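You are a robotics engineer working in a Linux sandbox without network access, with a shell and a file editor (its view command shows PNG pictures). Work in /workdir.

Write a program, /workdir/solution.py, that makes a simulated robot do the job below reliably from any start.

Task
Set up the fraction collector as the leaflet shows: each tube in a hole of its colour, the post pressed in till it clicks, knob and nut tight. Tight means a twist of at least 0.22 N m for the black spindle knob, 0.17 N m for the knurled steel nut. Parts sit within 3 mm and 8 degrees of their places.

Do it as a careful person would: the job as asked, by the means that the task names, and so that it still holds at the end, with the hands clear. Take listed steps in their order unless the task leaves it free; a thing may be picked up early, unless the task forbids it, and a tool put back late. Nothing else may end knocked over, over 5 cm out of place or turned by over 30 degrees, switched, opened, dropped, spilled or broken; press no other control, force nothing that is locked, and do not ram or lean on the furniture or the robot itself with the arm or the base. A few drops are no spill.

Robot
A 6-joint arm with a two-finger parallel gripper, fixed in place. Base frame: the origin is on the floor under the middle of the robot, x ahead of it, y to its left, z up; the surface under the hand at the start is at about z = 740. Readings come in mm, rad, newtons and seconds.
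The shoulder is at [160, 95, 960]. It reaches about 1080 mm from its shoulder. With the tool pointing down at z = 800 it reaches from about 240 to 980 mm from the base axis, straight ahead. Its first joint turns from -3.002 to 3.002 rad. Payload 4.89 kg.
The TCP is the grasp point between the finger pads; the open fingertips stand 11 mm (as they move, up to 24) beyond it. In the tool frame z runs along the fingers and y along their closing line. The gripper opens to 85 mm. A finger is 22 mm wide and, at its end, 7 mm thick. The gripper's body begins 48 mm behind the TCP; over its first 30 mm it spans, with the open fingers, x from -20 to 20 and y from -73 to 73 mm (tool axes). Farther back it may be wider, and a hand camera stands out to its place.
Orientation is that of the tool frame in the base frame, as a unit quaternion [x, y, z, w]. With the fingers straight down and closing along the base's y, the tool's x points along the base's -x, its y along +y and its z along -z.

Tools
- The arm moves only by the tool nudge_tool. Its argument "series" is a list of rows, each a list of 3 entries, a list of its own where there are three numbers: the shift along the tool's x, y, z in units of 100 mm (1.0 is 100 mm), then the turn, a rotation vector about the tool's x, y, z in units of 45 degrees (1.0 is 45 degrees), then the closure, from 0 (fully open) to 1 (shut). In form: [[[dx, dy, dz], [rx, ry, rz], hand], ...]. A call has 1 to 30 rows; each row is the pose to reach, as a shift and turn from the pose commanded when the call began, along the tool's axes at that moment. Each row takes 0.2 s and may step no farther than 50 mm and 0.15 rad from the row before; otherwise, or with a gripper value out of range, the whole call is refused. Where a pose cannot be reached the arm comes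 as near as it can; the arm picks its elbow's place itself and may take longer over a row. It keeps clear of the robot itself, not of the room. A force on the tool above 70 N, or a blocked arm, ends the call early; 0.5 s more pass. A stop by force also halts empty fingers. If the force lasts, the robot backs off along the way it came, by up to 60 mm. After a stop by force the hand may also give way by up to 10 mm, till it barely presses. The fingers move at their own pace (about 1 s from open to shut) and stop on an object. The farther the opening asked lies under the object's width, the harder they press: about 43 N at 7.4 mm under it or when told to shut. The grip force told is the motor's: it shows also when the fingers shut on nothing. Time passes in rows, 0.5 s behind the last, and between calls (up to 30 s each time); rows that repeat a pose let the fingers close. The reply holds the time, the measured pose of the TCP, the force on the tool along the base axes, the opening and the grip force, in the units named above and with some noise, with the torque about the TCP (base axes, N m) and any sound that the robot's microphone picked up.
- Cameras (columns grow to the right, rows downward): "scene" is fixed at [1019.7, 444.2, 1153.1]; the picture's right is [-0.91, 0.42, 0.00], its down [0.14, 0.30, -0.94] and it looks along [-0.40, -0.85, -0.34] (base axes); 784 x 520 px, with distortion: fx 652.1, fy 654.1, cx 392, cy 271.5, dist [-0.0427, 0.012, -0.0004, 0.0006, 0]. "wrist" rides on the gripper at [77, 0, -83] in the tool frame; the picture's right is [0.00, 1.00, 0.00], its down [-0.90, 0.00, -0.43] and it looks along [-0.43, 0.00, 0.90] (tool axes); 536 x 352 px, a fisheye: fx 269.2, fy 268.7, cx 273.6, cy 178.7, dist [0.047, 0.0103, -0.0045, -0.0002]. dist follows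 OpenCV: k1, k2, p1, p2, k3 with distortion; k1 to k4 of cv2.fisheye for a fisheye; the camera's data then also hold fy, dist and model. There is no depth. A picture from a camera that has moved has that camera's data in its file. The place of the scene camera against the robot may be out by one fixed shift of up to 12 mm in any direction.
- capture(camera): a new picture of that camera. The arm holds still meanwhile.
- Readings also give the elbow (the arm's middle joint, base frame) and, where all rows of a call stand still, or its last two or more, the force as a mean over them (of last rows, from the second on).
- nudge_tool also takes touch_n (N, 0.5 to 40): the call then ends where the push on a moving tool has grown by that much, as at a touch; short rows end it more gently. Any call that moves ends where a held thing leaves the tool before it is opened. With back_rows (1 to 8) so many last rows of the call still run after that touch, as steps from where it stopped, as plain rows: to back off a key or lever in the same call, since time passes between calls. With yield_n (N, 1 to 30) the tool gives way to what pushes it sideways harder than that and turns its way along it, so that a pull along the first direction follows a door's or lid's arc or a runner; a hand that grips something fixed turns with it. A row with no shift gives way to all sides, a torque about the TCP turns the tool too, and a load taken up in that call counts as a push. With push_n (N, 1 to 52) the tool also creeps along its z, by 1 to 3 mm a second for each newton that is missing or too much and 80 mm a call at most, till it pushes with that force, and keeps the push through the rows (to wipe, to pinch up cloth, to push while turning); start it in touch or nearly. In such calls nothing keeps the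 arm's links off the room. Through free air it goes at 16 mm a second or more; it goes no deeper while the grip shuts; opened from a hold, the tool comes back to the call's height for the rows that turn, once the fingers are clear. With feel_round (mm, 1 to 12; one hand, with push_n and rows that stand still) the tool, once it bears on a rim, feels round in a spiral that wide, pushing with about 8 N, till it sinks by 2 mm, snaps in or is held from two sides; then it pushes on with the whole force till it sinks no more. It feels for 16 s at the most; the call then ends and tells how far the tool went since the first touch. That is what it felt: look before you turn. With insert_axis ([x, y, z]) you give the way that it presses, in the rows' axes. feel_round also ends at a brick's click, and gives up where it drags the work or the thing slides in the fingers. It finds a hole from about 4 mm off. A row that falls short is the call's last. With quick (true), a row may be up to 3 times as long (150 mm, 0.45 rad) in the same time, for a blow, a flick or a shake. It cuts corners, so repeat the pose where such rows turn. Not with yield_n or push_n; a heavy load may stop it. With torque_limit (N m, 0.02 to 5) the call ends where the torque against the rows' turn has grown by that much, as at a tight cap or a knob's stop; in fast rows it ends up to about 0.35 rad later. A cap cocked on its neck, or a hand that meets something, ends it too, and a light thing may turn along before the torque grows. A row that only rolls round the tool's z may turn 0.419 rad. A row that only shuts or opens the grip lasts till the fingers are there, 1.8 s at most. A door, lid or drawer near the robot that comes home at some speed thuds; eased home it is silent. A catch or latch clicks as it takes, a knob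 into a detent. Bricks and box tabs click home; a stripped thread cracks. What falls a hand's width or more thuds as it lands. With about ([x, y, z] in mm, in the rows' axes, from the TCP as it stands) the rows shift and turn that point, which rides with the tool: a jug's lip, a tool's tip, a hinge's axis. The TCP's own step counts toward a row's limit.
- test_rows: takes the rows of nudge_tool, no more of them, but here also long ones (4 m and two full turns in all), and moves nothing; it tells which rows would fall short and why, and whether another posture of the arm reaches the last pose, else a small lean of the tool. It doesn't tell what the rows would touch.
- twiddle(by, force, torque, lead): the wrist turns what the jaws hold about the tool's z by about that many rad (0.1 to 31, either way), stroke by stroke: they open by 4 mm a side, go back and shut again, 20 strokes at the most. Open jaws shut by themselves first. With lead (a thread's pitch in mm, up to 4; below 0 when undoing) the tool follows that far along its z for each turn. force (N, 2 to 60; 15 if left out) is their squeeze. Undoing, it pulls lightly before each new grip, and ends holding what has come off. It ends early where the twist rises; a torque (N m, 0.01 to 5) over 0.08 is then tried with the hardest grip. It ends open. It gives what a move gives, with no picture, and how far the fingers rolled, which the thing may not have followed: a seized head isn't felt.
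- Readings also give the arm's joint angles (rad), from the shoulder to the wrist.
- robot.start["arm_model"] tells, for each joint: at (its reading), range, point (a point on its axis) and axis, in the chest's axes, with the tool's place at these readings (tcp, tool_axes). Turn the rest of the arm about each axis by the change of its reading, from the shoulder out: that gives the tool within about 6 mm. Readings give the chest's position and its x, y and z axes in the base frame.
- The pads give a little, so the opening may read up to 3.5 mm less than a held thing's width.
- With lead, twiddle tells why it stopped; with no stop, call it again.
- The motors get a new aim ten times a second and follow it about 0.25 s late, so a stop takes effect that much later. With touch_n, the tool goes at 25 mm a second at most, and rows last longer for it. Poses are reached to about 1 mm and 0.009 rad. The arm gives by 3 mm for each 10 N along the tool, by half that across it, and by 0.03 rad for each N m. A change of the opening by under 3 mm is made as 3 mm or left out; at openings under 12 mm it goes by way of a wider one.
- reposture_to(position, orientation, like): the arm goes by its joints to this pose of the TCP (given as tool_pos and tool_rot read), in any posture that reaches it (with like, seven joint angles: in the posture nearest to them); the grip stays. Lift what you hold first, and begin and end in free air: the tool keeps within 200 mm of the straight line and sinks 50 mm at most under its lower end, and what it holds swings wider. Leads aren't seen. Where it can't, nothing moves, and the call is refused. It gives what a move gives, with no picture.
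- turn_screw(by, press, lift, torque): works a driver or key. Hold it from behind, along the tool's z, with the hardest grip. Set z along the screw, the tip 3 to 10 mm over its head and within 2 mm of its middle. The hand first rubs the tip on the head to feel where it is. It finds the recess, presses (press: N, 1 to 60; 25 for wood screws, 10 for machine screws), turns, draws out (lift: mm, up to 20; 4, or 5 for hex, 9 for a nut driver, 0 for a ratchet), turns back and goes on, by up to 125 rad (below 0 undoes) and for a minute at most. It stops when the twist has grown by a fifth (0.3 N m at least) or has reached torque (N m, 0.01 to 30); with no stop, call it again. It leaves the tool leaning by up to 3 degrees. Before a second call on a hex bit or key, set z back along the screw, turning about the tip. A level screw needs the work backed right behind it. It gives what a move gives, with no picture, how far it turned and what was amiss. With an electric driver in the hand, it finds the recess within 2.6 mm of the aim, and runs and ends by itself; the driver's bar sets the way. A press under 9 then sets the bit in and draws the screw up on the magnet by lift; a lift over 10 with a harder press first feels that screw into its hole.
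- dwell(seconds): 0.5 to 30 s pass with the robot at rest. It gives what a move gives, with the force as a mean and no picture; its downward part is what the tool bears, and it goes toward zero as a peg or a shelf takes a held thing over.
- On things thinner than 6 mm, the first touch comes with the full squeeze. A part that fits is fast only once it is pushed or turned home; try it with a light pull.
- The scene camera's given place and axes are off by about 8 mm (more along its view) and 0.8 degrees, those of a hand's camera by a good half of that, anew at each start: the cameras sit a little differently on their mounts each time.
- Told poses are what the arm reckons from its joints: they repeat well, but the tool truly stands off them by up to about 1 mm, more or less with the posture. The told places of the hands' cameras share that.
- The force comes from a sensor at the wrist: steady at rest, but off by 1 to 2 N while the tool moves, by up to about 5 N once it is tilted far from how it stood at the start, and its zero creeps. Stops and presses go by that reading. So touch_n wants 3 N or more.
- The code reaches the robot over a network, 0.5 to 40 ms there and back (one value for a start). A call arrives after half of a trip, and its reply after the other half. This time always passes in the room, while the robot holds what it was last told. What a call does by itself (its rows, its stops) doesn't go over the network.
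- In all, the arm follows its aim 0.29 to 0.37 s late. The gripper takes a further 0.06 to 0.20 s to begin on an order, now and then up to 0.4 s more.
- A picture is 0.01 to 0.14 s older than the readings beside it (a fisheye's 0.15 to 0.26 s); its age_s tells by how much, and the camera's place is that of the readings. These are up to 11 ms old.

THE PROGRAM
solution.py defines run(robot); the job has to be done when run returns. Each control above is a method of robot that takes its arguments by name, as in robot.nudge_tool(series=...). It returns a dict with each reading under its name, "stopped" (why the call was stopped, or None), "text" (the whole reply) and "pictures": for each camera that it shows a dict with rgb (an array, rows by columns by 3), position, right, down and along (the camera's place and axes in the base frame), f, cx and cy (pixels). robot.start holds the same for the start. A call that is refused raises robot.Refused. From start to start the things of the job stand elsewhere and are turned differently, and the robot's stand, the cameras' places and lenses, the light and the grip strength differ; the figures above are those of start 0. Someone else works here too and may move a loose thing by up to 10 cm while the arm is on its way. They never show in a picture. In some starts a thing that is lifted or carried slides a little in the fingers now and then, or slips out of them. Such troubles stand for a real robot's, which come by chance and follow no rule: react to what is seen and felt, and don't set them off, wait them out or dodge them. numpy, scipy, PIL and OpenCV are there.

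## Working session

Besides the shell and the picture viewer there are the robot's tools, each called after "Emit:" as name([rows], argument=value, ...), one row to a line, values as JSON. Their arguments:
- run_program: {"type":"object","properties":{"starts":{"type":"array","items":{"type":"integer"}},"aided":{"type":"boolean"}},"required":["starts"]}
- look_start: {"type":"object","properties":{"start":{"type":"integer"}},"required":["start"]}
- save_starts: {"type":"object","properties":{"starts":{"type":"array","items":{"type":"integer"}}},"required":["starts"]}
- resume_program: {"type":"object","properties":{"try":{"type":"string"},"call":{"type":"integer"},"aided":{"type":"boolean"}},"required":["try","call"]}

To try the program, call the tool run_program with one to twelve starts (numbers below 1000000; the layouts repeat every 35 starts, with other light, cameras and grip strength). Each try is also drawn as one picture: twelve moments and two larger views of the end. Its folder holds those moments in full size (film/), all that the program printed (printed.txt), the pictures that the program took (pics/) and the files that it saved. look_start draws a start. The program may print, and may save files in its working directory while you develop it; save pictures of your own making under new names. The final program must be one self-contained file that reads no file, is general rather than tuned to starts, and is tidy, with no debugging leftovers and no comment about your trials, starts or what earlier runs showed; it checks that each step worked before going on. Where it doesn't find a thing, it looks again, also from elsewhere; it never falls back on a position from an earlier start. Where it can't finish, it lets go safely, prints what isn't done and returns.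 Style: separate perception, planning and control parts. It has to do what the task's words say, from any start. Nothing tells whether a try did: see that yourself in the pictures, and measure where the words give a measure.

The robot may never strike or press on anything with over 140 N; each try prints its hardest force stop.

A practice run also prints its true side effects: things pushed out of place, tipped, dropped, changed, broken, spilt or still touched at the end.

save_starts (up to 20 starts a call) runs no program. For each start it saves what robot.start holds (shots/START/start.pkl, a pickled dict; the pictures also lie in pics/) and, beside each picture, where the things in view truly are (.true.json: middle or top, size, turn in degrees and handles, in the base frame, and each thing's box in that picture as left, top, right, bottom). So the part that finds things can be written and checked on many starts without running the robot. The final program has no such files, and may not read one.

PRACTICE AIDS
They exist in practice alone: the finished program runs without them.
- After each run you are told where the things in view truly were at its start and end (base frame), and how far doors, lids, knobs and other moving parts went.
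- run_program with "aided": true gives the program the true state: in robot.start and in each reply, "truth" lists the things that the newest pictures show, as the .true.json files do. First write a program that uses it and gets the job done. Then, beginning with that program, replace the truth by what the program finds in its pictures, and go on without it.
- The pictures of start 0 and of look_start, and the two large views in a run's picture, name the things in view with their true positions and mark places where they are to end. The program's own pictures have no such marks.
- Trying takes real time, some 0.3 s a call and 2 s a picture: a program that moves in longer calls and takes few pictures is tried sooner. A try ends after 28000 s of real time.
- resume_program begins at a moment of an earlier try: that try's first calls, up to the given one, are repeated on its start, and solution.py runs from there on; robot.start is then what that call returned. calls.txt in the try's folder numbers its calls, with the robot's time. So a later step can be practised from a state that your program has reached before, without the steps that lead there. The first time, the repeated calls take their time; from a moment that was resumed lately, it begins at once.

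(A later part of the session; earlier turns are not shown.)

Emit:
run_program(starts=[41,43,61,50,52,54,55,56,57,58])

```text
start 41: the program ran to its end; ended at 1145 s after 392 calls; force stops 0; side effects: none; picture: runs/020_start41/film.png
truly, at the start (base frame, mm): collector drive middle [657.0, 70.0, 802.0], turned -90.0 degrees; silver turntable middle [603.0, 271.0, 758.0], turned -90.0 degrees; black tube disc middle [570.0, -213.0, 750.0], turned -84.0 degrees; red collection tube middle [492.0, 362.0, 775.0], turned 130.0 degrees; red collection tube middle [683.0, -231.0, 775.0], turned 20.0 degrees; green collection tube middle [445.0, 248.0, 775.0], turned 29.0 degrees; green collection tube middle [795.0, -65.0, 775.0], turned -30.0 degrees; green collection tube middle [717.0, 277.0, 775.0], turned 86.0 degrees; yellow collection tube middle [675.0, -341.0, 775.0], turned -139.0 degrees; blue collection tube middle [728.0, 431.0, 775.0], turned -161.0 degrees; blue collection tube middle [474.0, 17.0, 775.0], turned 36.0 degrees; orange drip arm middle [479.0, 118.0, 746.0], turned -6.0 degrees; purple drop counter middle [457.0, 448.0, 752.0], turned 117.0 degrees; steel drip cup middle [743.0, 496.0, 765.0], turned -26.0 degrees; black spindle knob middle [380.0, 186.0, 751.0], turned -36.0 degrees; square post middle [667.0, 439.0, 802.0], turned -95.0 degrees
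truly, at the end (base frame, mm): collector drive middle [656.0, 70.0, 802.0], turned -90.0 degrees; silver turntable middle [660.0, 90.0, 814.0], turned -108.0 degrees; black tube disc middle [660.0, 90.0, 842.0], turned -90.0 degrees; red collection tube middle [718.0, 90.0, 835.0], turned 109.0 degrees; red collection tube middle [701.0, 48.0, 835.0], turned 45.0 degrees; green collection tube middle [661.0, 148.0, 835.0], turned 10.0 degrees; green collection tube middle [619.0, 131.0, 835.0], turned 18.0 degrees; green collection tube middle [701.0, 130.0, 835.0], turned 30.0 degrees; yellow collection tube middle [603.0, 90.0, 835.0], turned -100.0 degrees; blue collection tube middle [661.0, 32.0, 835.0], turned 169.0 degrees; blue collection tube middle [620.0, 49.0, 835.0], turned 9.0 degrees; orange drip arm middle [701.0, 20.0, 890.0], turned -91.0 degrees; purple drop counter middle [701.0, 49.0, 898.0], turned 74.0 degrees; steel drip cup middle [701.0, 49.0, 915.0], turned -65.0 degrees; black spindle knob middle [660.0, 90.0, 863.0], turned -93.0 degrees; square post middle [701.0, -10.0, 848.0], turned -90.0 degrees
All is set up.

start 43: the program ran to its end; ended at 1210 s after 451 calls; force stops 0; side effects: none; picture: runs/020_start43/film.png
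truly, at the start (base frame, mm): collector drive middle [514.0, -556.0, 802.0], turned -135.0 degrees; silver turntable middle [626.0, -388.0, 758.0], turned -135.0 degrees; black tube disc middle [234.0, -628.0, 750.0], turned -58.0 degrees; red collection tube middle [500.0, -286.0, 775.0], turned -81.0 degrees; red collection tube middle [448.0, -899.0, 775.0], turned 72.0 degrees; green collection tube middle [777.0, -481.0, 775.0], turned 108.0 degrees; green collection tube middle [393.0, -720.0, 775.0], turned -74.0 degrees; green collection tube middle [850.0, -371.0, 775.0], turned 142.0 degrees; yellow collection tube middle [299.0, -811.0, 775.0], turned -29.0 degrees; blue collection tube middle [882.0, -337.0, 775.0], turned 178.0 degrees; blue collection tube middle [479.0, -723.0, 779.0], turned -135.0 degrees; orange drip arm middle [310.0, -487.0, 746.0], turned -98.0 degrees; purple drop counter middle [830.0, -259.0, 752.0], turned 1.0 degrees; steel drip cup middle [406.0, -313.0, 765.0], turned -17.0 degrees; black spindle knob middle [411.0, -404.0, 751.0], turned 86.0 degrees; square post middle [699.0, -247.0, 802.0], turned -148.0 degrees
truly, at the end (base frame, mm): collector drive middle [514.0, -556.0, 802.0], turned -135.0 degrees; silver turntable middle [530.0, -545.0, 814.0], turned -152.0 degrees; black tube disc middle [530.0, -544.0, 842.0], turned -139.0 degrees; red collection tube middle [568.0, -589.0, 835.0], turned -66.0 degrees; red collection tube middle [526.0, -602.0, 835.0], turned -49.0 degrees; green collection tube middle [587.0, -549.0, 835.0], turned 66.0 degrees; green collection tube middle [574.0, -507.0, 835.0], turned -53.0 degrees; green collection tube middle [535.0, -487.0, 835.0], turned 151.0 degrees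; yellow collection tube middle [493.0, -500.0, 835.0], turned -4.0 degrees; blue collection tube middle [486.0, -582.0, 835.0], turned 116.0 degrees; blue collection tube middle [472.0, -541.0, 835.0], turned -143.0 degrees; orange drip arm middle [510.0, -623.0, 890.0], turned -136.0 degrees; purple drop counter middle [530.0, -603.0, 898.0], turned -30.0 degrees; steel drip cup middle [530.0, -603.0, 915.0], turned -27.0 degrees; black spindle knob middle [530.0, -544.0, 863.0], turned 54.0 degrees; square post middle [489.0, -644.0, 848.0], turned -135.0 degrees
Trying again: the knob did not go in.
All is set up.

start 61: the program ran to its end; ended at 12 s after 10 calls; force stops 0; side effects: none; picture: runs/020_start61/film.png
truly, at the start (base frame, mm): collector drive middle [415.0, 514.0, 802.0], turned -45.0 degrees; silver turntable middle [242.0, 623.0, 758.0], turned -44.0 degrees; black tube disc middle [566.0, 192.0, 750.0], turned 94.0 degrees; red collection tube middle [330.0, 813.0, 775.0], turned 61.0 degrees; red collection tube middle [580.0, 392.0, 775.0], turned -102.0 degrees; green collection tube middle [78.0, 516.0, 775.0], turned 70.0 degrees; green collection tube middle [757.0, 473.0, 775.0], turned 163.0 degrees; green collection tube middle [342.0, 670.0, 775.0], turned 50.0 degrees; yellow collection tube middle [718.0, 423.0, 775.0], turned -74.0 degrees; blue collection tube middle [152.0, 513.0, 775.0], turned -30.0 degrees; blue collection tube middle [773.0, 343.0, 751.0], turned -108.0 degrees; orange drip arm middle [413.0, 307.0, 746.0], turned -146.0 degrees; purple drop counter middle [69.0, 834.0, 752.0], turned -107.0 degrees; steel drip cup middle [129.0, 426.0, 765.0], turned 119.0 degrees; black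 spindle knob middle [-51.0, 611.0, 751.0], turned -11.0 degrees; square post middle [175.0, 852.0, 802.0], turned -30.0 degrees
truly, at the end (base frame, mm): collector drive middle [415.0, 514.0, 802.0], turned -45.0 degrees; silver turntable middle [242.0, 623.0, 758.0], turned -44.0 degrees; black tube disc middle [566.0, 192.0, 750.0], turned 94.0 degrees; red collection tube middle [330.0, 813.0, 775.0], turned 61.0 degrees; red collection tube middle [580.0, 392.0, 775.0], turned -102.0 degrees; green collection tube middle [78.0, 516.0, 775.0], turned 70.0 degrees; green collection tube middle [757.0, 473.0, 775.0], turned 163.0 degrees; green collection tube middle [342.0, 670.0, 775.0], turned 50.0 degrees; yellow collection tube middle [718.0, 423.0, 775.0], turned -74.0 degrees; blue collection tube middle [152.0, 513.0, 775.0], turned -30.0 degrees; blue collection tube middle [773.0, 343.0, 751.0], turned -108.0 degrees; orange drip arm middle [413.0, 307.0, 746.0], turned -146.0 degrees; purple drop counter middle [69.0, 834.0, 752.0], turned -107.0 degrees; steel drip cup middle [129.0, 426.0, 765.0], turned 119.0 degrees; black spindle knob middle [-51.0, 611.0, 751.0], turned -11.0 degrees; square post middle [175.0, 852.0, 802.0], turned -30.0 degrees
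Stopped: the arm did not get where it should.
Not done: turntable, tube disc, knob, yellow tube, blue tube, blue tube, red tube, red tube, green tube, green tube, green tube, post, drip arm, nut, drop counter, drip cup

start 50: the program ran to its end; ended at 1123 s after 411 calls; force stops 0; side effects: none; picture: runs/020_start50/film.png
truly, at the start (base frame, mm): collector drive middle [627.0, 372.0, 802.0], turned -45.0 degrees; silver turntable middle [421.0, 481.0, 758.0], turned 130.0 degrees; black tube disc middle [755.0, 176.0, 750.0], turned -64.0 degrees; red collection tube middle [696.0, 479.0, 775.0], turned 52.0 degrees; red collection tube middle [915.0, 104.0, 775.0], turned 0.0 degrees; green collection tube middle [472.0, 586.0, 775.0], turned 124.0 degrees; green collection tube middle [971.0, 258.0, 775.0], turned -147.0 degrees; green collection tube middle [559.0, 699.0, 775.0], turned 76.0 degrees; yellow collection tube middle [932.0, 158.0, 775.0], turned -27.0 degrees; blue collection tube middle [611.0, 588.0, 775.0], turned -36.0 degrees; blue collection tube middle [617.0, 116.0, 775.0], turned 16.0 degrees; orange drip arm middle [520.0, 173.0, 746.0], turned 44.0 degrees; purple drop counter middle [316.0, 618.0, 752.0], turned 156.0 degrees; steel drip cup middle [408.0, 299.0, 765.0], turned 105.0 degrees; black spindle knob middle [539.0, 272.0, 751.0], turned -148.0 degrees; square post middle [393.0, 626.0, 802.0], turned -45.0 degrees
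truly, at the end (base frame, mm): collector drive middle [627.0, 372.0, 802.0], turned -45.0 degrees; silver turntable middle [615.0, 389.0, 814.0], turned 111.0 degrees; black tube disc middle [615.0, 389.0, 842.0], turned -50.0 degrees; red collection tube middle [672.0, 384.0, 835.0], turned 47.0 degrees; red collection tube middle [659.0, 426.0, 835.0], turned 57.0 degrees; green collection tube middle [620.0, 447.0, 835.0], turned 78.0 degrees; green collection tube middle [557.0, 394.0, 835.0], turned -95.0 degrees; green collection tube middle [578.0, 434.0, 835.0], turned 61.0 degrees; yellow collection tube middle [571.0, 352.0, 835.0], turned -3.0 degrees; blue collection tube middle [653.0, 345.0, 835.0], turned -52.0 degrees; blue collection tube middle [610.0, 331.0, 835.0], turned 21.0 degrees; orange drip arm middle [694.0, 369.0, 890.0], turned -45.0 degrees; purple drop counter middle [674.0, 390.0, 898.0], turned 59.0 degrees; steel drip cup middle [674.0, 390.0, 915.0], turned 97.0 degrees; black spindle knob middle [615.0, 389.0, 863.0], turned -160.0 degrees; square post middle [715.0, 347.0, 848.0], turned -45.0 degrees
Trying again: the tube disc slipped out of the fingers.
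Trying again: the knob slipped out of the fingers.
All is set up.

start 52: the program ran to its end; ended at 1098 s after 396 calls; force stops 0; side effects: none; picture: runs/020_start52/film.png
truly, at the start (base frame, mm): collector drive middle [585.0, -414.0, 802.0], turned -135.0 degrees; silver turntable middle [700.0, -224.0, 758.0], turned -127.0 degrees; black tube disc middle [362.0, -535.0, 750.0], turned -83.0 degrees; red collection tube middle [771.0, -421.0, 775.0], turned -22.0 degrees; red collection tube middle [711.0, -476.0, 775.0], turned -94.0 degrees; green collection tube middle [699.0, -41.0, 775.0], turned 83.0 degrees; green collection tube middle [649.0, -538.0, 775.0], turned 21.0 degrees; green collection tube middle [515.0, -124.0, 775.0], turned -140.0 degrees; yellow collection tube middle [511.0, -728.0, 775.0], turned -57.0 degrees; blue collection tube middle [553.0, -243.0, 775.0], turned 4.0 degrees; blue collection tube middle [420.0, -754.0, 775.0], turned 139.0 degrees; orange drip arm middle [428.0, -217.0, 746.0], turned -129.0 degrees; purple drop counter middle [875.0, -91.0, 752.0], turned -17.0 degrees; steel drip cup middle [547.0, -32.0, 765.0], turned -51.0 degrees; black spindle knob middle [420.0, -355.0, 751.0], turned -165.0 degrees; square post middle [871.0, -175.0, 802.0], turned -131.0 degrees
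truly, at the end (base frame, mm): collector drive middle [584.0, -414.0, 802.0], turned -135.0 degrees; silver turntable middle [601.0, -403.0, 814.0], turned -148.0 degrees; black tube disc middle [601.0, -403.0, 842.0], turned -135.0 degrees; red collection tube middle [642.0, -443.0, 835.0], turned -14.0 degrees; red collection tube middle [601.0, -461.0, 835.0], turned -99.0 degrees; green collection tube middle [602.0, -344.0, 835.0], turned 69.0 degrees; green collection tube middle [659.0, -402.0, 835.0], turned -11.0 degrees; green collection tube middle [643.0, -362.0, 835.0], turned -157.0 degrees; yellow collection tube middle [560.0, -362.0, 835.0], turned -34.0 degrees; blue collection tube middle [544.0, -402.0, 835.0], turned -40.0 degrees; blue collection tube middle [561.0, -444.0, 835.0], turned 153.0 degrees; orange drip arm middle [581.0, -481.0, 890.0], turned -135.0 degrees; purple drop counter middle [601.0, -460.0, 898.0], turned -82.0 degrees; steel drip cup middle [600.0, -460.0, 915.0], turned -87.0 degrees; black spindle knob middle [601.0, -403.0, 863.0], turned -175.0 degrees; square post middle [559.0, -502.0, 848.0], turned -135.0 degrees
All is set up.

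start 54: the program ran to its end; ended at 1083 s after 387 calls; force stops 0; side effects: none; picture: runs/020_start54/film.png
truly, at the start (base frame, mm): collector drive middle [486.0, 584.0, 802.0], turned -45.0 degrees; silver turntable middle [304.0, 707.0, 758.0], turned -45.0 degrees; black tube disc middle [601.0, 268.0, 750.0], turned -44.0 degrees; red collection tube middle [224.0, 481.0, 775.0], turned 83.0 degrees; red collection tube middle [593.0, 436.0, 775.0], turned -106.0 degrees; green collection tube middle [344.0, 956.0, 775.0], turned 74.0 degrees; green collection tube middle [862.0, 499.0, 775.0], turned 72.0 degrees; green collection tube middle [252.0, 600.0, 775.0], turned 33.0 degrees; yellow collection tube middle [713.0, 352.0, 775.0], turned 96.0 degrees; blue collection tube middle [176.0, 908.0, 775.0], turned 129.0 degrees; blue collection tube middle [280.0, 381.0, 775.0], turned -156.0 degrees; orange drip arm middle [394.0, 432.0, 746.0], turned -49.0 degrees; purple drop counter middle [149.0, 623.0, 752.0], turned -65.0 degrees; steel drip cup middle [123.0, 863.0, 765.0], turned -57.0 degrees; black spindle knob middle [334.0, 415.0, 751.0], turned -50.0 degrees; square post middle [234.0, 799.0, 802.0], turned -50.0 degrees
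truly, at the end (base frame, mm): collector drive middle [485.0, 584.0, 802.0], turned -45.0 degrees; silver turntable middle [474.0, 601.0, 814.0], turned -61.0 degrees; black tube disc middle [474.0, 601.0, 842.0], turned -45.0 degrees; red collection tube middle [515.0, 642.0, 835.0], turned 82.0 degrees; red collection tube middle [532.0, 601.0, 835.0], turned -93.0 degrees; green collection tube middle [433.0, 641.0, 835.0], turned 45.0 degrees; green collection tube middle [416.0, 601.0, 835.0], turned 114.0 degrees; green collection tube middle [475.0, 659.0, 835.0], turned -27.0 degrees; yellow collection tube middle [433.0, 560.0, 835.0], turned 124.0 degrees; blue collection tube middle [515.0, 559.0, 835.0], turned 97.0 degrees; blue collection tube middle [474.0, 542.0, 835.0], turned 167.0 degrees; orange drip arm middle [551.0, 580.0, 890.0], turned -44.0 degrees; purple drop counter middle [531.0, 600.0, 898.0], turned -94.0 degrees; steel drip cup middle [531.0, 600.0, 915.0], turned -90.0 degrees; black spindle knob middle [474.0, 601.0, 863.0], turned -88.0 degrees; square post middle [574.0, 559.0, 848.0], turned -43.0 degrees
All is set up.

start 55: the program ran to its end; ended at 1050 s after 378 calls; force stops 0; side effects: none; picture: runs/020_start55/film.png
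truly, at the start (base frame, mm): collector drive middle [698.0, 231.0, 802.0], turned -45.0 degrees; silver turntable middle [504.0, 333.0, 758.0], turned 133.0 degrees; black tube disc middle [882.0, -55.0, 750.0], turned -39.0 degrees; red collection tube middle [558.0, 660.0, 775.0], turned -12.0 degrees; red collection tube middle [748.0, 37.0, 775.0], turned -122.0 degrees; green collection tube middle [565.0, 426.0, 775.0], turned -73.0 degrees; green collection tube middle [634.0, 82.0, 775.0], turned 64.0 degrees; green collection tube middle [660.0, 529.0, 775.0], turned -172.0 degrees; yellow collection tube middle [858.0, 97.0, 775.0], turned 6.0 degrees; blue collection tube middle [527.0, 560.0, 775.0], turned 158.0 degrees; blue collection tube middle [1013.0, 16.0, 775.0], turned 6.0 degrees; orange drip arm middle [649.0, -48.0, 746.0], turned -124.0 degrees; purple drop counter middle [328.0, 450.0, 752.0], turned -12.0 degrees; steel drip cup middle [291.0, 343.0, 765.0], turned 9.0 degrees; black spindle knob middle [384.0, 278.0, 751.0], turned -51.0 degrees; square post middle [444.0, 482.0, 802.0], turned -43.0 degrees
truly, at the end (base frame, mm): collector drive middle [698.0, 231.0, 802.0], turned -45.0 degrees; silver turntable middle [686.0, 248.0, 814.0], turned 124.0 degrees; black tube disc middle [686.0, 247.0, 842.0], turned -45.0 degrees; red collection tube middle [726.0, 289.0, 835.0], turned 4.0 degrees; red collection tube middle [744.0, 248.0, 835.0], turned -105.0 degrees; green collection tube middle [686.0, 305.0, 835.0], turned -102.0 degrees; green collection tube middle [645.0, 288.0, 835.0], turned 81.0 degrees; green collection tube middle [628.0, 247.0, 835.0], turned -144.0 degrees; yellow collection tube middle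 [645.0, 206.0, 835.0], turned 19.0 degrees; blue collection tube middle [728.0, 207.0, 835.0], turned 125.0 degrees; blue collection tube middle [686.0, 190.0, 835.0], turned 21.0 degrees; orange drip arm middle [764.0, 227.0, 890.0], turned -46.0 degrees; purple drop counter middle [744.0, 248.0, 898.0], turned -95.0 degrees; steel drip cup middle [744.0, 248.0, 915.0], turned -27.0 degrees; black spindle knob middle [686.0, 247.0, 863.0], turned -96.0 degrees; square post middle [786.0, 206.0, 848.0], turned -45.0 degrees
All is set up.

start 56: the program ran to its end; ended at 1210 s after 446 calls; force stops 0; side effects: none; picture: runs/020_start56/film.png
truly, at the start (base frame, mm): collector drive middle [707.0, 70.0, 802.0], turned -90.0 degrees; silver turntable middle [586.0, 291.0, 758.0], turned 7.0 degrees; black tube disc middle [561.0, -229.0, 750.0], turned 33.0 degrees; red collection tube middle [499.0, 417.0, 775.0], turned 64.0 degrees; red collection tube middle [895.0, -187.0, 775.0], turned -112.0 degrees; green collection tube middle [830.0, 494.0, 775.0], turned -147.0 degrees; green collection tube middle [833.0, 145.0, 775.0], turned 99.0 degrees; green collection tube middle [729.0, 270.0, 775.0], turned 31.0 degrees; yellow collection tube middle [877.0, -327.0, 775.0], turned 46.0 degrees; blue collection tube middle [628.0, 542.0, 775.0], turned 152.0 degrees; blue collection tube middle [722.0, -110.0, 775.0], turned 91.0 degrees; orange drip arm middle [521.0, 27.0, 746.0], turned 95.0 degrees; purple drop counter middle [869.0, 311.0, 752.0], turned 16.0 degrees; steel drip cup middle [438.0, -8.0, 765.0], turned 158.0 degrees; black spindle knob middle [723.0, 343.0, 751.0], turned 173.0 degrees; square post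 middle [703.0, 415.0, 802.0], turned -90.0 degrees
truly, at the end (base frame, mm): collector drive middle [706.0, 70.0, 802.0], turned -90.0 degrees; silver turntable middle [710.0, 90.0, 814.0], turned -15.0 degrees; black tube disc middle [710.0, 90.0, 842.0], turned -90.0 degrees; red collection tube middle [769.0, 90.0, 835.0], turned 42.0 degrees; red collection tube middle [751.0, 49.0, 835.0], turned -110.0 degrees; green collection tube middle [670.0, 131.0, 835.0], turned -152.0 degrees; green collection tube middle [751.0, 131.0, 835.0], turned 67.0 degrees; green collection tube middle [710.0, 148.0, 835.0], turned 23.0 degrees; yellow collection tube middle [652.0, 89.0, 835.0], turned 77.0 degrees; blue collection tube middle [709.0, 32.0, 835.0], turned 96.0 degrees; blue collection tube middle [670.0, 48.0, 835.0], turned 75.0 degrees; orange drip arm middle [751.0, 20.0, 890.0], turned -90.0 degrees; purple drop counter middle [751.0, 49.0, 898.0], turned 28.0 degrees; steel drip cup middle [751.0, 49.0, 915.0], turned 163.0 degrees; black spindle knob middle [710.0, 90.0, 863.0], turned 80.0 degrees; square post middle [751.0, -10.0, 848.0], turned -90.0 degrees
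Trying again: the nut sat badly in the fingers.
Trying again: the nut sat badly in the fingers.
All is set up.

start 57: the program ran to its end; ended at 1082 s after 385 calls; force stops 0; side effects: none; picture: runs/020_start57/film.png
truly, at the start (base frame, mm): collector drive middle [657.0, 20.0, 802.0], turned -90.0 degrees; silver turntable middle [606.0, 228.0, 758.0], turned -91.0 degrees; black tube disc middle [601.0, -215.0, 750.0], turned -102.0 degrees; red collection tube middle [784.0, 91.0, 775.0], turned 116.0 degrees; red collection tube middle [416.0, -88.0, 775.0], turned -140.0 degrees; green collection tube middle [803.0, 286.0, 775.0], turned -12.0 degrees; green collection tube middle [490.0, -26.0, 775.0], turned -80.0 degrees; green collection tube middle [821.0, 334.0, 775.0], turned -39.0 degrees; yellow collection tube middle [535.0, -30.0, 775.0], turned 170.0 degrees; blue collection tube middle [873.0, 370.0, 775.0], turned 18.0 degrees; blue collection tube middle [787.0, 44.0, 775.0], turned 21.0 degrees; orange drip arm middle [433.0, 43.0, 746.0], turned 137.0 degrees; purple drop counter middle [473.0, 213.0, 752.0], turned 21.0 degrees; steel drip cup middle [568.0, 493.0, 765.0], turned 146.0 degrees; black spindle knob middle [415.0, 250.0, 751.0], turned 158.0 degrees; square post middle [675.0, 359.0, 802.0], turned -100.0 degrees
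truly, at the end (base frame, mm): collector drive middle [656.0, 20.0, 802.0], turned -90.0 degrees; silver turntable middle [660.0, 40.0, 814.0], turned -109.0 degrees; black tube disc middle [660.0, 40.0, 842.0], turned -90.0 degrees; red collection tube middle [702.0, -1.0, 835.0], turned 108.0 degrees; red collection tube middle [718.0, 41.0, 835.0], turned -104.0 degrees; green collection tube middle [701.0, 81.0, 835.0], turned -55.0 degrees; green collection tube middle [661.0, 98.0, 835.0], turned -66.0 degrees; green collection tube middle [620.0, 82.0, 835.0], turned -40.0 degrees; yellow collection tube middle [603.0, 40.0, 835.0], turned 178.0 degrees; blue collection tube middle [660.0, -18.0, 835.0], turned -8.0 degrees; blue collection tube middle [620.0, -1.0, 835.0], turned 32.0 degrees; orange drip arm middle [701.0, -30.0, 890.0], turned -91.0 degrees; purple drop counter middle [702.0, -1.0, 898.0], turned -8.0 degrees; steel drip cup middle [702.0, -1.0, 915.0], turned 81.0 degrees; black spindle knob middle [660.0, 40.0, 863.0], turned 100.0 degrees; square post middle [701.0, -60.0, 848.0], turned -90.0 degrees
All is set up.

start 58: the program ran to its end; ended at 1109 s after 382 calls; force stops 0; side effects: none; picture: runs/020_start58/film.png
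truly, at the start (base frame, mm): collector drive middle [657.0, -130.0, 802.0], turned -90.0 degrees; silver turntable middle [620.0, 82.0, 758.0], turned -80.0 degrees; black tube disc middle [490.0, -373.0, 750.0], turned 4.0 degrees; red collection tube middle [867.0, 227.0, 775.0], turned 59.0 degrees; red collection tube middle [860.0, -414.0, 775.0], turned -178.0 degrees; green collection tube middle [868.0, 119.0, 775.0], turned 27.0 degrees; green collection tube middle [783.0, -183.0, 775.0], turned -47.0 degrees; green collection tube middle [740.0, 310.0, 775.0], turned 77.0 degrees; yellow collection tube middle [649.0, -456.0, 775.0], turned 62.0 degrees; blue collection tube middle [462.0, 42.0, 775.0], turned -90.0 degrees; blue collection tube middle [810.0, -411.0, 775.0], turned 162.0 degrees; orange drip arm middle [450.0, -88.0, 746.0], turned -67.0 degrees; purple drop counter middle [823.0, 179.0, 752.0], turned 91.0 degrees; steel drip cup middle [481.0, 205.0, 765.0], turned 43.0 degrees; black spindle knob middle [530.0, -95.0, 751.0], turned -19.0 degrees; square post middle [670.0, 215.0, 802.0], turned -90.0 degrees
truly, at the end (base frame, mm): collector drive middle [656.0, -130.0, 802.0], turned -90.0 degrees; silver turntable middle [660.0, -110.0, 814.0], turned -99.0 degrees; black tube disc middle [660.0, -110.0, 842.0], turned -90.0 degrees; red collection tube middle [719.0, -110.0, 835.0], turned 63.0 degrees; red collection tube middle [702.0, -151.0, 835.0], turned -149.0 degrees; green collection tube middle [661.0, -52.0, 835.0], turned 103.0 degrees; green collection tube middle [702.0, -69.0, 835.0], turned -54.0 degrees; green collection tube middle [619.0, -68.0, 835.0], turned 74.0 degrees; yellow collection tube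 middle [602.0, -110.0, 835.0], turned 89.0 degrees; blue collection tube middle [619.0, -150.0, 835.0], turned -126.0 degrees; blue collection tube middle [660.0, -168.0, 835.0], turned 175.0 degrees; orange drip arm middle [701.0, -180.0, 890.0], turned -89.0 degrees; purple drop counter middle [700.0, -151.0, 898.0], turned 65.0 degrees; steel drip cup middle [701.0, -151.0, 915.0], turned 34.0 degrees; black spindle knob middle [660.0, -110.0, 863.0], turned -51.0 degrees; square post middle [701.0, -210.0, 848.0], turned -89.0 degrees
All is set up.
```

```bash
cd /workdir && export OMP_NUM_THREADS=1 && wc -l src/*.py && N=14 python sm.py 020 | cut -c1-220
```

```text
  273 src/1_geometry.py
  155 src/2_parts.py
  282 src/3_vision.py
  266 src/4_scene.py
  278 src/5_planning.py
  143 src/6_control.py
  448 src/7_job.py
   53 src/dev_hook.py
 1898 total
## 020_start41 t1145 views 117 feel: red,arm | low: 
   tube disc@26: held 0.71 d [-4.1  0.7  6.4] a2.0
   tube disc@27: held 0.65 d [-3.9  0.5  6.6] a2.1
   tube disc@28: held 0.61 d [-4.   1.   6.4] a0.9
   nut@96: slack 0.3
   nut@98: slack 0.9
   nut@98: set_down 0.0
## 020_start43 t1210 views 124 feel: turntable,tube disc,knob,knob,knob,knob,knob,knob,post,arm | low: 
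   knob@34: inserted False err [-0.1  0.1  9.1] aside 5.4
   knob@37: inserted False err [0.2 0.7 9.1] aside 5.2
   knob@37: set_down 0.0
   knob@38: the knob did not go in
   post@98: inserted True err [ 0.5 -2.6  1.8] aside 3.2
## 020_start50 t1123 views 118 feel: post | low: 0.12 tube disc@26
   tube disc@24.60: stopped in row 3: the held thing left the tool; the commanded pose is now the measured one
   tube disc@24: the tube disc slipped out of the fingers
   tube disc@26: search tube disc(757.6,173.6,-1.0 y-61.6) 0.44 2s
   knob@33.89: stopped in row 3: the held thing left the tool; the commanded pose is now the measured one
   knob@33: the knob slipped out of the fingers
   post@89: search post(394.3,625.7,3.0 y45.9) 0.59 0s
## 020_start52 t1098 views 117 feel: turntable,tube disc,green,post,arm | low: 0.06 turntable@17
   turntable@17: search turntable(690.3,-171.7,-0.7 y-0.0) 0.84 0s
## 020_start54 t1083 views 113 feel: tube disc,post,arm | low: 
   post@88: held 0.48 d [ 9.2  0.8 -0.5] a6.5
## 020_start55 t1050 views 114 feel: turntable,tube disc | low: 0.35 tube disc@33
   turntable@21: held 0.46 d [-2.8 -0.5 -3.1] a0.1
## 020_start56 t1210 views 122 feel: tube disc,post,arm | low: 
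   nut@99: held 0.64 d [ 1.1 -0.1  0.2] a4.7
   nut@99: set_down 0.0
   nut@100: the nut sat badly in the fingers
   nut@103: held 0.66 d [1.2 0.3 0.2] a4.7
   nut@103: set_down 0.0
   nut@104: the nut sat badly in the fingers
## 020_start57 t1082 views 113 feel: yellow | low: 
## 020_start58 t1109 views 116 feel: post,post | low: 0.34 drip arm@106, 0.02 drip cup@110
   post@88: inserted True err [ 2.  -0.8  1.8] aside 2.8
   cup@110: search drip cup(387.2,213.9,1.9 y4.5 l68) 0.44 1s
## 020_start61 t12 views 3 feel:  | low: 
   survey@3.7: out of reach, approached as far as the arm can: row 4 (row 4: the arm would meet the robot's body; short by 13
   survey@3.8: out of reach, approached as far as the arm can: row 1 (row 1: the arm would meet the robot's body; short by 20
   survey@3.9: out of reach, approached as far as the arm can: row 1 (row 1: the arm would meet the robot's body; short by 19
   survey@3: the arm did not get where it should
```

```bash
cd /workdir && cat src/7_job.py
```

```text
# ======================================================================================
# The job
# ======================================================================================

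# A step brings a part to a pose that is given in the frame of a site, which is measured first.
Step = namedtuple("Step", "part site offset entry thread", defaults=(None,))
Thread = namedtuple("Thread", "lead torque least start")

STEPS = [
    Step(TURNTABLE, SPINDLE, frame((0, 0, 56)), 69),
    Step(DISC, TURNTABLE, frame((0, 0, 36)), 33),
    Step(KNOB, DISC, frame((0, 0, 20)), 13, Thread(1.25, 0.31, 0.27, 7)),
    *(Step(TUBES[colour], DISC, frame((*hole, -32)), 39) for colour, hole in HOLES),
    Step(POST, POST_SOCKET, frame((*SOCKET, 50)), 25),
    Step(ARM, POST, frame((0, 0, 94)), 23),
    Step(NUT, POST, frame((0, 0, 106)), 11, Thread(1.0, 0.25, 0.22, 6)),
    Step(COUNTER, ARM, frame((-ARM_SPAN, 0, 1)), 12),
    Step(CUP, COUNTER, frame((0, 0, 4.5)), 21),
]


class Job:
    TRIES = 5

    def __init__(self, robot):
        self.robot, self.arm, self.scene = robot, Arm(robot), Scene()
        self.kinematics = Kinematics(robot.start)
        self.planner = Planner(self.kinematics, self.scene)
        self.view = View(robot.start["pictures"]["wrist"], self.arm.tool, self.arm.opening, self.scene.camera)
        self.left = list(STEPS)

    # ---- going and looking

    def go(self, goal, opening=None):
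        arm = self.arm
        arm.opening = opening or arm.opening
        for _ in range(3):
            through = arm.follow(self.planner.route(arm.tool, goal, arm.opening, arm.hold, arm.load))
            if np.linalg.norm(arm.force) > 14 or "force" in (arm.reading["stopped"] or ""):
                arm.rise(40)
                raise Trouble("the hand met something on its way")
            self.check_load()
            if through and np.linalg.norm(arm.tool[:3, 3] - goal[:3, 3]) < 3:
                return
        raise Trouble("the arm did not get where it should")

    def look(self, pose=None, opening=None):
        if pose is not None:
            self.go(pose, opening)
        picture = self.robot.capture(camera="wrist")["pictures"]["wrist"]
        self.view = View(picture, self.arm.tool, self.arm.reading["grip_width"], self.scene.camera)
        if self.arm.part:
            self.see_load(self.view)
        return self.view

    def look_at(self, body, near, earlier=(), opening=None, distance=185):
        """A list with a view of the body from a new side, if there is room for one."""
        arm = self.arm
        pose = self.planner.viewpoint(body, self.view, near, opening or arm.opening, earlier,
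                                      arm.hold, arm.load, distance)
        return [] if pose is None else [self.look(pose, opening)]

    def look_round(self, body, count, distance):
        views = []
        for _ in range(count):
            views += self.look_at(body, self.arm.tool, [view.eye for view in views], distance=distance)
        return views

    def overview(self, reach, bearing, turns):
        """Views from high above, each some degrees to the side and with the hand turned by some."""
        return [self.look(self.kinematics.within_reach(reach, bearing + rad(aside), self.scene.table + 330,
                                                       bearing + rad(aside + turn), 0), Arm.WIDEST)
                for aside, turn in turns]

    def eye_at(self, tool):
        return carry(tool @ inverse(self.view.tool), self.view.eye)

    # ---- finding things

    def survey(self):
        scene, fixed = self.scene, self.robot.start["pictures"]["scene"]
        centre = fixed["position"] + fixed["along"] * (scene.table + 100 - fixed["position"][2]) / fixed["along"][2]
        bearing, views, drive = self.kinematics.polar(centre)[1], [], None
        for reach, turns in ((430, [(-30, 0), (-9, 0), (12, 0), (33, 0)]), (430, [(55, -20), (20, 40), (-20, -40)]),
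                             (600, [(-15, -60), (0, 120), (15, 60)])):
            views += self.overview(reach, bearing, turns)
            scene.camera.cast = np.median([view.colour_cast() for view in views], axis=0)
            if drive := scene.first_sight(views, centre) and scene.search(DRIVE, views, centre, 560)[1]:
                break
        else:
            raise Trouble("the drive was not found")
        scene.replace(None, drive)
        reach, bearing = self.kinematics.polar(drive.middle)
        views += self.overview(min(reach + 110, 780), bearing,
                               [(33, -70), (24, 10), (11, -110), (0, 0), (-19, -25), (-11, 110)])
        disc = scene.search(DISC, views, drive.middle, 600)[1]
        if disc is None:
            views += self.overview(560, bearing, [(-22, -60), (0, 160), (30, 60)])
            disc = scene.search(DISC, views, drive.middle, 750)[1]
        if disc is None:
            raise Trouble("the tube disc was not found")
        scene.replace(None, calibrate(scene.camera, disc, scene.table, views, [drive], (5, 4, 3, 2, 1.5)))
        scene.replace(drive, scene.confirm(drive, showing(drive, views, [])[5::-1], span=12)[1])
        scene.replace(None, scene.find_leaflet(views[-6:], bearing)[1])
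        scene.map = TableMap(drive.middle, views, scene.table)
        for part in LOOSE_PARTS:
            scene.replace(None, scene.search(part, views, self.workplace(), 560, least=scene.SOME)[1])
        self.chart()
        self.calibrate_closely(views)
        self.clear_up_doubts(views)
        self.chart()

    def workplace(self):
        return carry(self.scene.the(LEAFLET).pose, (0, -170, 0))

    def chart(self):
        for body in self.scene.bodies:
            self.scene.map.explain(body)
        self.planner.fixtures = self.scene.map.obstacles(self.scene.the(LEAFLET))

    def calibrate_closely(self, survey):
        """Learns the camera's mount from close views of the disc, and refits what was found."""
        scene = self.scene
        disc = scene.the(DISC)
        for _ in range(3):
            views, place, bearing = [], disc.origin, self.kinematics.polar(disc.origin)[1]
            for turn, tilt, distance in ((150, 0, 175), (80, 18, 150), (0, 0, 150), (-80, 18, 175), (-150, 0, 150)):
                views += self.look_at(disc, tool_pose(place, bearing + rad(turn), rad(tilt)), distance=distance)
            disc = self.recognise(disc, views[-2:])
            if np.linalg.norm(disc.origin - place) < 8:
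                break
        others = scene.around(disc)
        views = [view for view in views + survey if merit(disc, [view], others, blur=2.0)[0] > 0.2]
        disc = scene.replace(disc, calibrate(scene.camera, disc, scene.table, views, others, (4, 3, 2, 1.5, 1.5)))
        scene.table = disc.origin[2]
        for body in scene.loose() + [scene.the(DRIVE)]:
            others = scene.around(body)
            if body.part is DRIVE:
                body = scene.replace(body, body.at(shifted(body.pose, (scene.table - body.origin[2]) * UP)))
            if body is not disc:
                scene.replace(body, scene.settle(body, showing(body, survey, others)[:6], others,
                                                 0.01 if body.part is DRIVE else 2.0))

    def clear_up_doubts(self, survey):
        """Looks closely at the parts that were not seen well, and for those not seen at all."""
        scene, missing, doubtful = self.scene, [DISC] + LOOSE_PARTS, []
        for body in scene.loose():
            missing.remove(body.part)
            others = scene.around(body)
            if body.part is not DISC and merit(body, showing(body, survey, others)[:6], others)[0] < scene.GOOD:
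                doubtful.append((body.part, body))
        for part, body in doubtful + [(part, None) for part in missing]:
            try:
                self.make_sure(body or scene.replace(None, self.seek(part)))
            except Trouble as trouble:
                print(f"Left for later: {trouble}.")

    def make_sure(self, body):
        """Looks at a body from nearby until it is seen twice in one place."""
        for _ in range(3):
            views, place = self.look_round(body, 2, 215), body.middle
            body = self.recognise(body, views) if views else body
            if np.linalg.norm(body.middle - place) < 15:
                break
        return body

    def seek(self, part, former=None):
        """Looks for a part, first round where it was and then all over the table."""
        scene, views = self.scene, []
        reach, bearing = self.kinematics.polar(self.workplace())
        rounds = [(min(reach + 110, 780), bearing, [(30, -60), (15, 20), (0, -110), (-19, -25), (-8, 110), (-26, 0)]),
                  (430, bearing, [(-25, 0), (0, 0), (25, 0)]),
                  (560, bearing, [(-22, -70), (0, 160), (25, 120), (40, 30)])]
        if former:
            views = self.look_round(former, 3, 300)
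            if found := views and scene.search(part, views, former.middle, 170, former)[1]:
                return found
        for span, least, where in zip((560, 560, 750), (scene.FAIR, scene.SOME, scene.SOME), rounds):
            views += self.overview(*where)
            if found := scene.search(part, views, self.workplace(), span, former, least)[1]:
                return found
        raise Trouble(f"the {part.name} was not found")

    def recognise(self, body, views):
        """Updates a loose body from close views, or looks for it if they do not show it."""
        scene, part = self.scene, body.part
        poses = [body.pose]
        if (180, 0) in part.rests and is_level(body.pose):
            poses.append(turned(body.pose, (0, np.pi, 0), body.middle))
        if part is ARM:
            poses.append(turned(body.pose, np.pi * UP, body.middle))
        best, found = best_of(scene.confirm(body.at(pose), views, body) for pose in poses)
        if best < scene.GOOD:
            other = scene.search(part, views[-1:], body.middle, 130, body)[1]
            if other and scene.confirm(other, views[-1:], body)[0] > max(best + 0.08, scene.GOOD):
                found = other
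            elif best < scene.FAIR:
                scene.refuted.append(body)
                found = self.seek(part, body)
        return scene.replace(body, found)

    # ---- taking

    def goal(self, step, site=None):
        """Where the step's part belongs, by what is known of its site."""
        site = site or self.site(step)
        yaw = yaw_of(self.scene.the(DRIVE).pose)
        return Goal(standing(*(site.pose @ step.offset)[:3, 3], yaw), step.entry)

    def site(self, step):
        if step.site in (SPINDLE, POST_SOCKET):
            return Body(step.site.shape, self.scene.the(DRIVE).pose, step.site)
        return self.scene.the(step.site)

    def choose(self, part, goal):
        """The loose body of this part that is nearest to the goal."""
        bodies = [body for body in self.scene.loose() if body.part is part]
        if not bodies:
            bodies = [self.scene.replace(None, self.seek(part))]
        return min(bodies, key=lambda body: np.linalg.norm(body.origin - goal.pose[:3, 3]))

    def hover(self, body, grasp):
        tips = hand_bodies(grasp.tool, grasp.opening)[0].skin[:, 2].min()
        return shifted(grasp.tool, np.clip(body.skin[:, 2].max() + 16 - tips, 30, 70) * UP)

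    def take(self, body, goal):
        """Looks closely at the body, grips it and lifts it. Returns the grasp."""
        arm, scene, part = self.arm, self.scene, body.part
        try:
            grasp = self.planner.grasp(body, goal, arm.tool)
        except Trouble:
            body = self.make_sure(body)
            grasp = self.planner.grasp(body, goal, arm.tool)
        for _ in range(4):
            hover = self.hover(body, grasp)
            views = self.look_at(body, hover, [self.eye_at(hover)], grasp.opening)
            views.append(self.look(hover, grasp.opening))
            body = self.recognise(body, views)
            grasp = self.planner.grasp(body, goal, arm.tool)
            if (self.view is views[-1] and np.linalg.norm((grasp.tool - hover)[:2, 3]) < 8
                    and angle_between(grasp.tool, hover) < rad(10)):
                break
        else:
            raise Trouble(f"the {part.name} was not seen twice in one place")
        tool, arm.opening = grasp.tool, grasp.opening
        arm.line_up(self.hover(body, grasp))
        if arm.touch_down(tool[2, 3], 5):
            raise Trouble(f"the fingers met something on their way to the {part.name}")
        arm.set_opening(part.width - part.squeeze)
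        if not arm.holds(part):
            arm.set_opening(grasp.opening)
            raise Trouble(f"the fingers did not close on the {part.name}")
        arm.note_grip(body)
        if not arm.lift(50):
            arm.release()
            raise Trouble(f"the {part.name} is stuck")
        scene.replace(body, None)
        self.check_load()
        return grasp

    def check_load(self):
        """Notes it if the load has left the fingers."""
        arm = self.arm
        if arm.part and not arm.holds(arm.part):
            self.lose_load()

    def lose_load(self):
        load = self.arm.load
        self.arm.part = None
        self.scene.replace(None, load.at(standing(*load.origin[:2], self.scene.table)))
        raise Trouble(f"the {load.part.name} slipped out of the fingers")

    def see_load(self, view):
        """Measures how the load sits in the fingers."""
        self.check_load()
        best, load = self.scene.held(self.arm.load.at(view.tool @ self.arm.first_hold), view)
        if best > 0.25:
            self.arm.hold = inverse(view.tool) @ load.pose
        view.load = self.arm.load

    # ---- placing

    def set_down(self, lean):
        """Rests the load on the table, to take it again in a better way."""
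        arm = self.arm
        self.go(shifted(self.planner.setting_down(arm.load, arm.hold, lean), 45 * UP))
        self.look()
        tool = self.planner.setting_down(arm.load, arm.hold, lean)
        self.go(shifted(tool, 20 * UP))
        arm.touch_down(tool[2, 3] - 4, 3.5, step=2)
        self.scene.replace(None, arm.load)
        arm.release(12)
        arm.rise(60)

    def seat(self, step, goal):
        """The hand's pose that has the load at its goal."""
        arm = self.arm
        tool, slack = self.planner.placing(arm.part, arm.hold, goal, self.planner.obstacles(), arm.part.width + 7)
        slid = np.linalg.norm((arm.hold - arm.first_hold)[[0, 2], 3])
        askew = step.thread and (abs(tilt_of(tool)) > rad(3) or slid > 2.5)
        if slack < -3 or askew:
            self.set_down(0.0)
            raise Trouble(f"the {step.part.name} sat badly in the fingers")
        return tool

    def align(self, step):
        """Looks at the load and its site, and brings the one over the other.
        Returns the goal and the hand's pose for it."""
        arm, scene = self.arm, self.scene
        for _ in range(3):
            site = self.site(step)
            hover = shifted(self.seat(step, self.goal(step)), (step.entry + 12) * UP)
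            above = self.view.imagined_from(hover, arm.opening, arm.load.at(hover @ arm.hold))
            clear = [above] if above.share_shown(site, scene.around(site)) > 0.4 else []
            views = []
            for _ in range(2 - len(clear)):
                views += self.look_at(site, hover, [view.eye for view in clear + views])
            hover = shifted(self.seat(step, self.goal(step)), (step.entry + 12) * UP)
            above = self.look(hover)
            shown = not views or above.share_shown(site, scene.around(site)) > 0.2
            best, fit = scene.confirm(site, [above] * bool(shown) + views, sag=0.3)
            if best > scene.SOME:
                goal = self.goal(step, fit.at(shifted(fit.pose, (site.origin[2] - fit.origin[2]) * UP)))
                return goal, self.seat(step, goal)
            self.find_drive()
        raise Trouble(f"the place for the {step.part.name} was not seen")

    def find_drive(self):
        scene, drive = self.scene, self.scene.the(DRIVE)
        views = self.look_round(drive, 3, 330)
        best, found = scene.confirm(drive, views, span=14)
        if best < scene.SOME:
            raise Trouble("the drive is not where it was")
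        scene.move_drive(found)

    def insert(self, step, goal, seat):
        """Lowers the load into its place, feeling for the way. Tells whether it rests there."""
        arm = self.arm
        deep_enough = seat[2, 3] + (step.thread.start if step.thread else 0) + 2
        arm.line_up(shifted(seat, (step.entry + 4) * UP))
        for _ in range(3):
            if not arm.touch_down(seat[2, 3] - 9, 5, step=3):
                return False
            if arm.tool[2, 3] > deep_enough:
                arm.feel_in()
            self.check_load()
            sunk = arm.tool[2, 3] < deep_enough
            arm.ease()
            if sunk:
                break
        view = self.look()
        error = arm.load.middle - arm.load.at(goal.pose).middle
        if step.thread:
            return sunk and view.aside(arm.load.middle, error * (1, 1, 0)) < 4
        return view.aside(arm.load.middle, error) < 4 and abs(error[2]) < 7

    def tighten(self, step, seat):
        """Screws the load down and lets go. Tells whether it bore the twist that is asked for."""
        arm, thread, tight = self.arm, step.thread, False
        arm.part = None
        for _ in range(3):
            arm.screw(thread.lead, thread.torque, seat[2, 3] + 1)
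            arm.set_opening(0)
            if not arm.holds(step.part):
                break
            if tight := arm.twist(thread.least):
                break
        arm.set_opening(step.part.width + 7)
        return tight

    def verify(self, body):
        """Looks whether a part that was let go sits where it should. If not, it counts as loose."""
        arm, scene = self.arm, self.scene
        arm.rise(np.clip(body.skin[:, 2].max() + 16 - arm.tool[2, 3] + fingertip(body.part.width), 30, 80))
        view = self.look()
        best, fit = scene.confirm(body, [view], span=4, sag=0.3)
        if best < scene.FAIR or np.linalg.norm(fit.middle - body.middle) > 3:
            scene.replace(None, body)
            best, fit = scene.confirm(body, [view] + self.look_at(body, arm.tool, [view.eye]), span=8)
            scene.replace(body, fit if best > scene.SOME else body)
            error = fit.middle - body.middle
            if best < scene.SOME or np.linalg.norm(error[:2]) > 4 or abs(error[2]) > 3.5:
                raise Trouble(f"the {body.part.name} is not seen in its place")
            scene.replace(fit, None)
        if body.part in (DISC, ARM):
            body = body.at(standing(*body.origin, yaw_of(fit.pose)))
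        scene.mounted.append(scene.replace(None, body))

    def place(self, step):
        arm, part = self.arm, step.part
        for _ in range(2):
            goal, seat = self.align(step)
            home = self.insert(step, goal, seat) and (part is not POST or arm.press(40))
            arm.ease()
            if home:
                break
            arm.rise(seat[2, 3] + step.entry + 12 - arm.tool[2, 3])
        else:
            self.set_down(0.0)
            raise Trouble(f"the {part.name} did not go in")
        if not step.thread:
            arm.release()
        elif not self.tighten(step, seat):
            self.scene.replace(None, Body(part.shape, goal.pose, part))
            arm.rise(40)
            raise Trouble(f"the {part.name} did not get tight")
        self.verify(Body(part.shape, goal.pose, part))

    # ---- the whole

    def carry_out(self, step):
        arm = self.arm
        for _ in range(self.TRIES):
            try:
                for _ in range(4):
                    if arm.part:
                        return self.place(step)
                    grasp = self.take(self.choose(step.part, self.goal(step)), self.goal(step))
                    if grasp.lean is not None:
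                        self.set_down(grasp.lean)
            except (Trouble, self.robot.Refused) as trouble:
                print(f"Trying again: {trouble}.")
        raise Trouble(f"the {step.part.name} could not be fitted")

    def withdraw(self):
        """Lets go of any load on the table, and takes the hand well clear."""
        if self.arm.part:
            self.set_down(0.0)
        reach, bearing = self.kinematics.polar(self.arm.tool[:3, 3])
        self.go(self.kinematics.within_reach(min(reach, 520), bearing, self.scene.table + 330, bearing, 0))

    def run(self):
        for action in (self.assemble, self.withdraw):
            try:
                action()
            except (Trouble, self.robot.Refused) as trouble:
                print(f"Stopped: {trouble}.")
        print("Not done: " + ", ".join(step.part.name for step in self.left) if self.left else "All is set up.")

    def assemble(self):
        self.survey()
        while self.left:
            self.carry_out(self.left[0])
            self.left.pop(0)


def run(robot):
    Job(robot).run()
```

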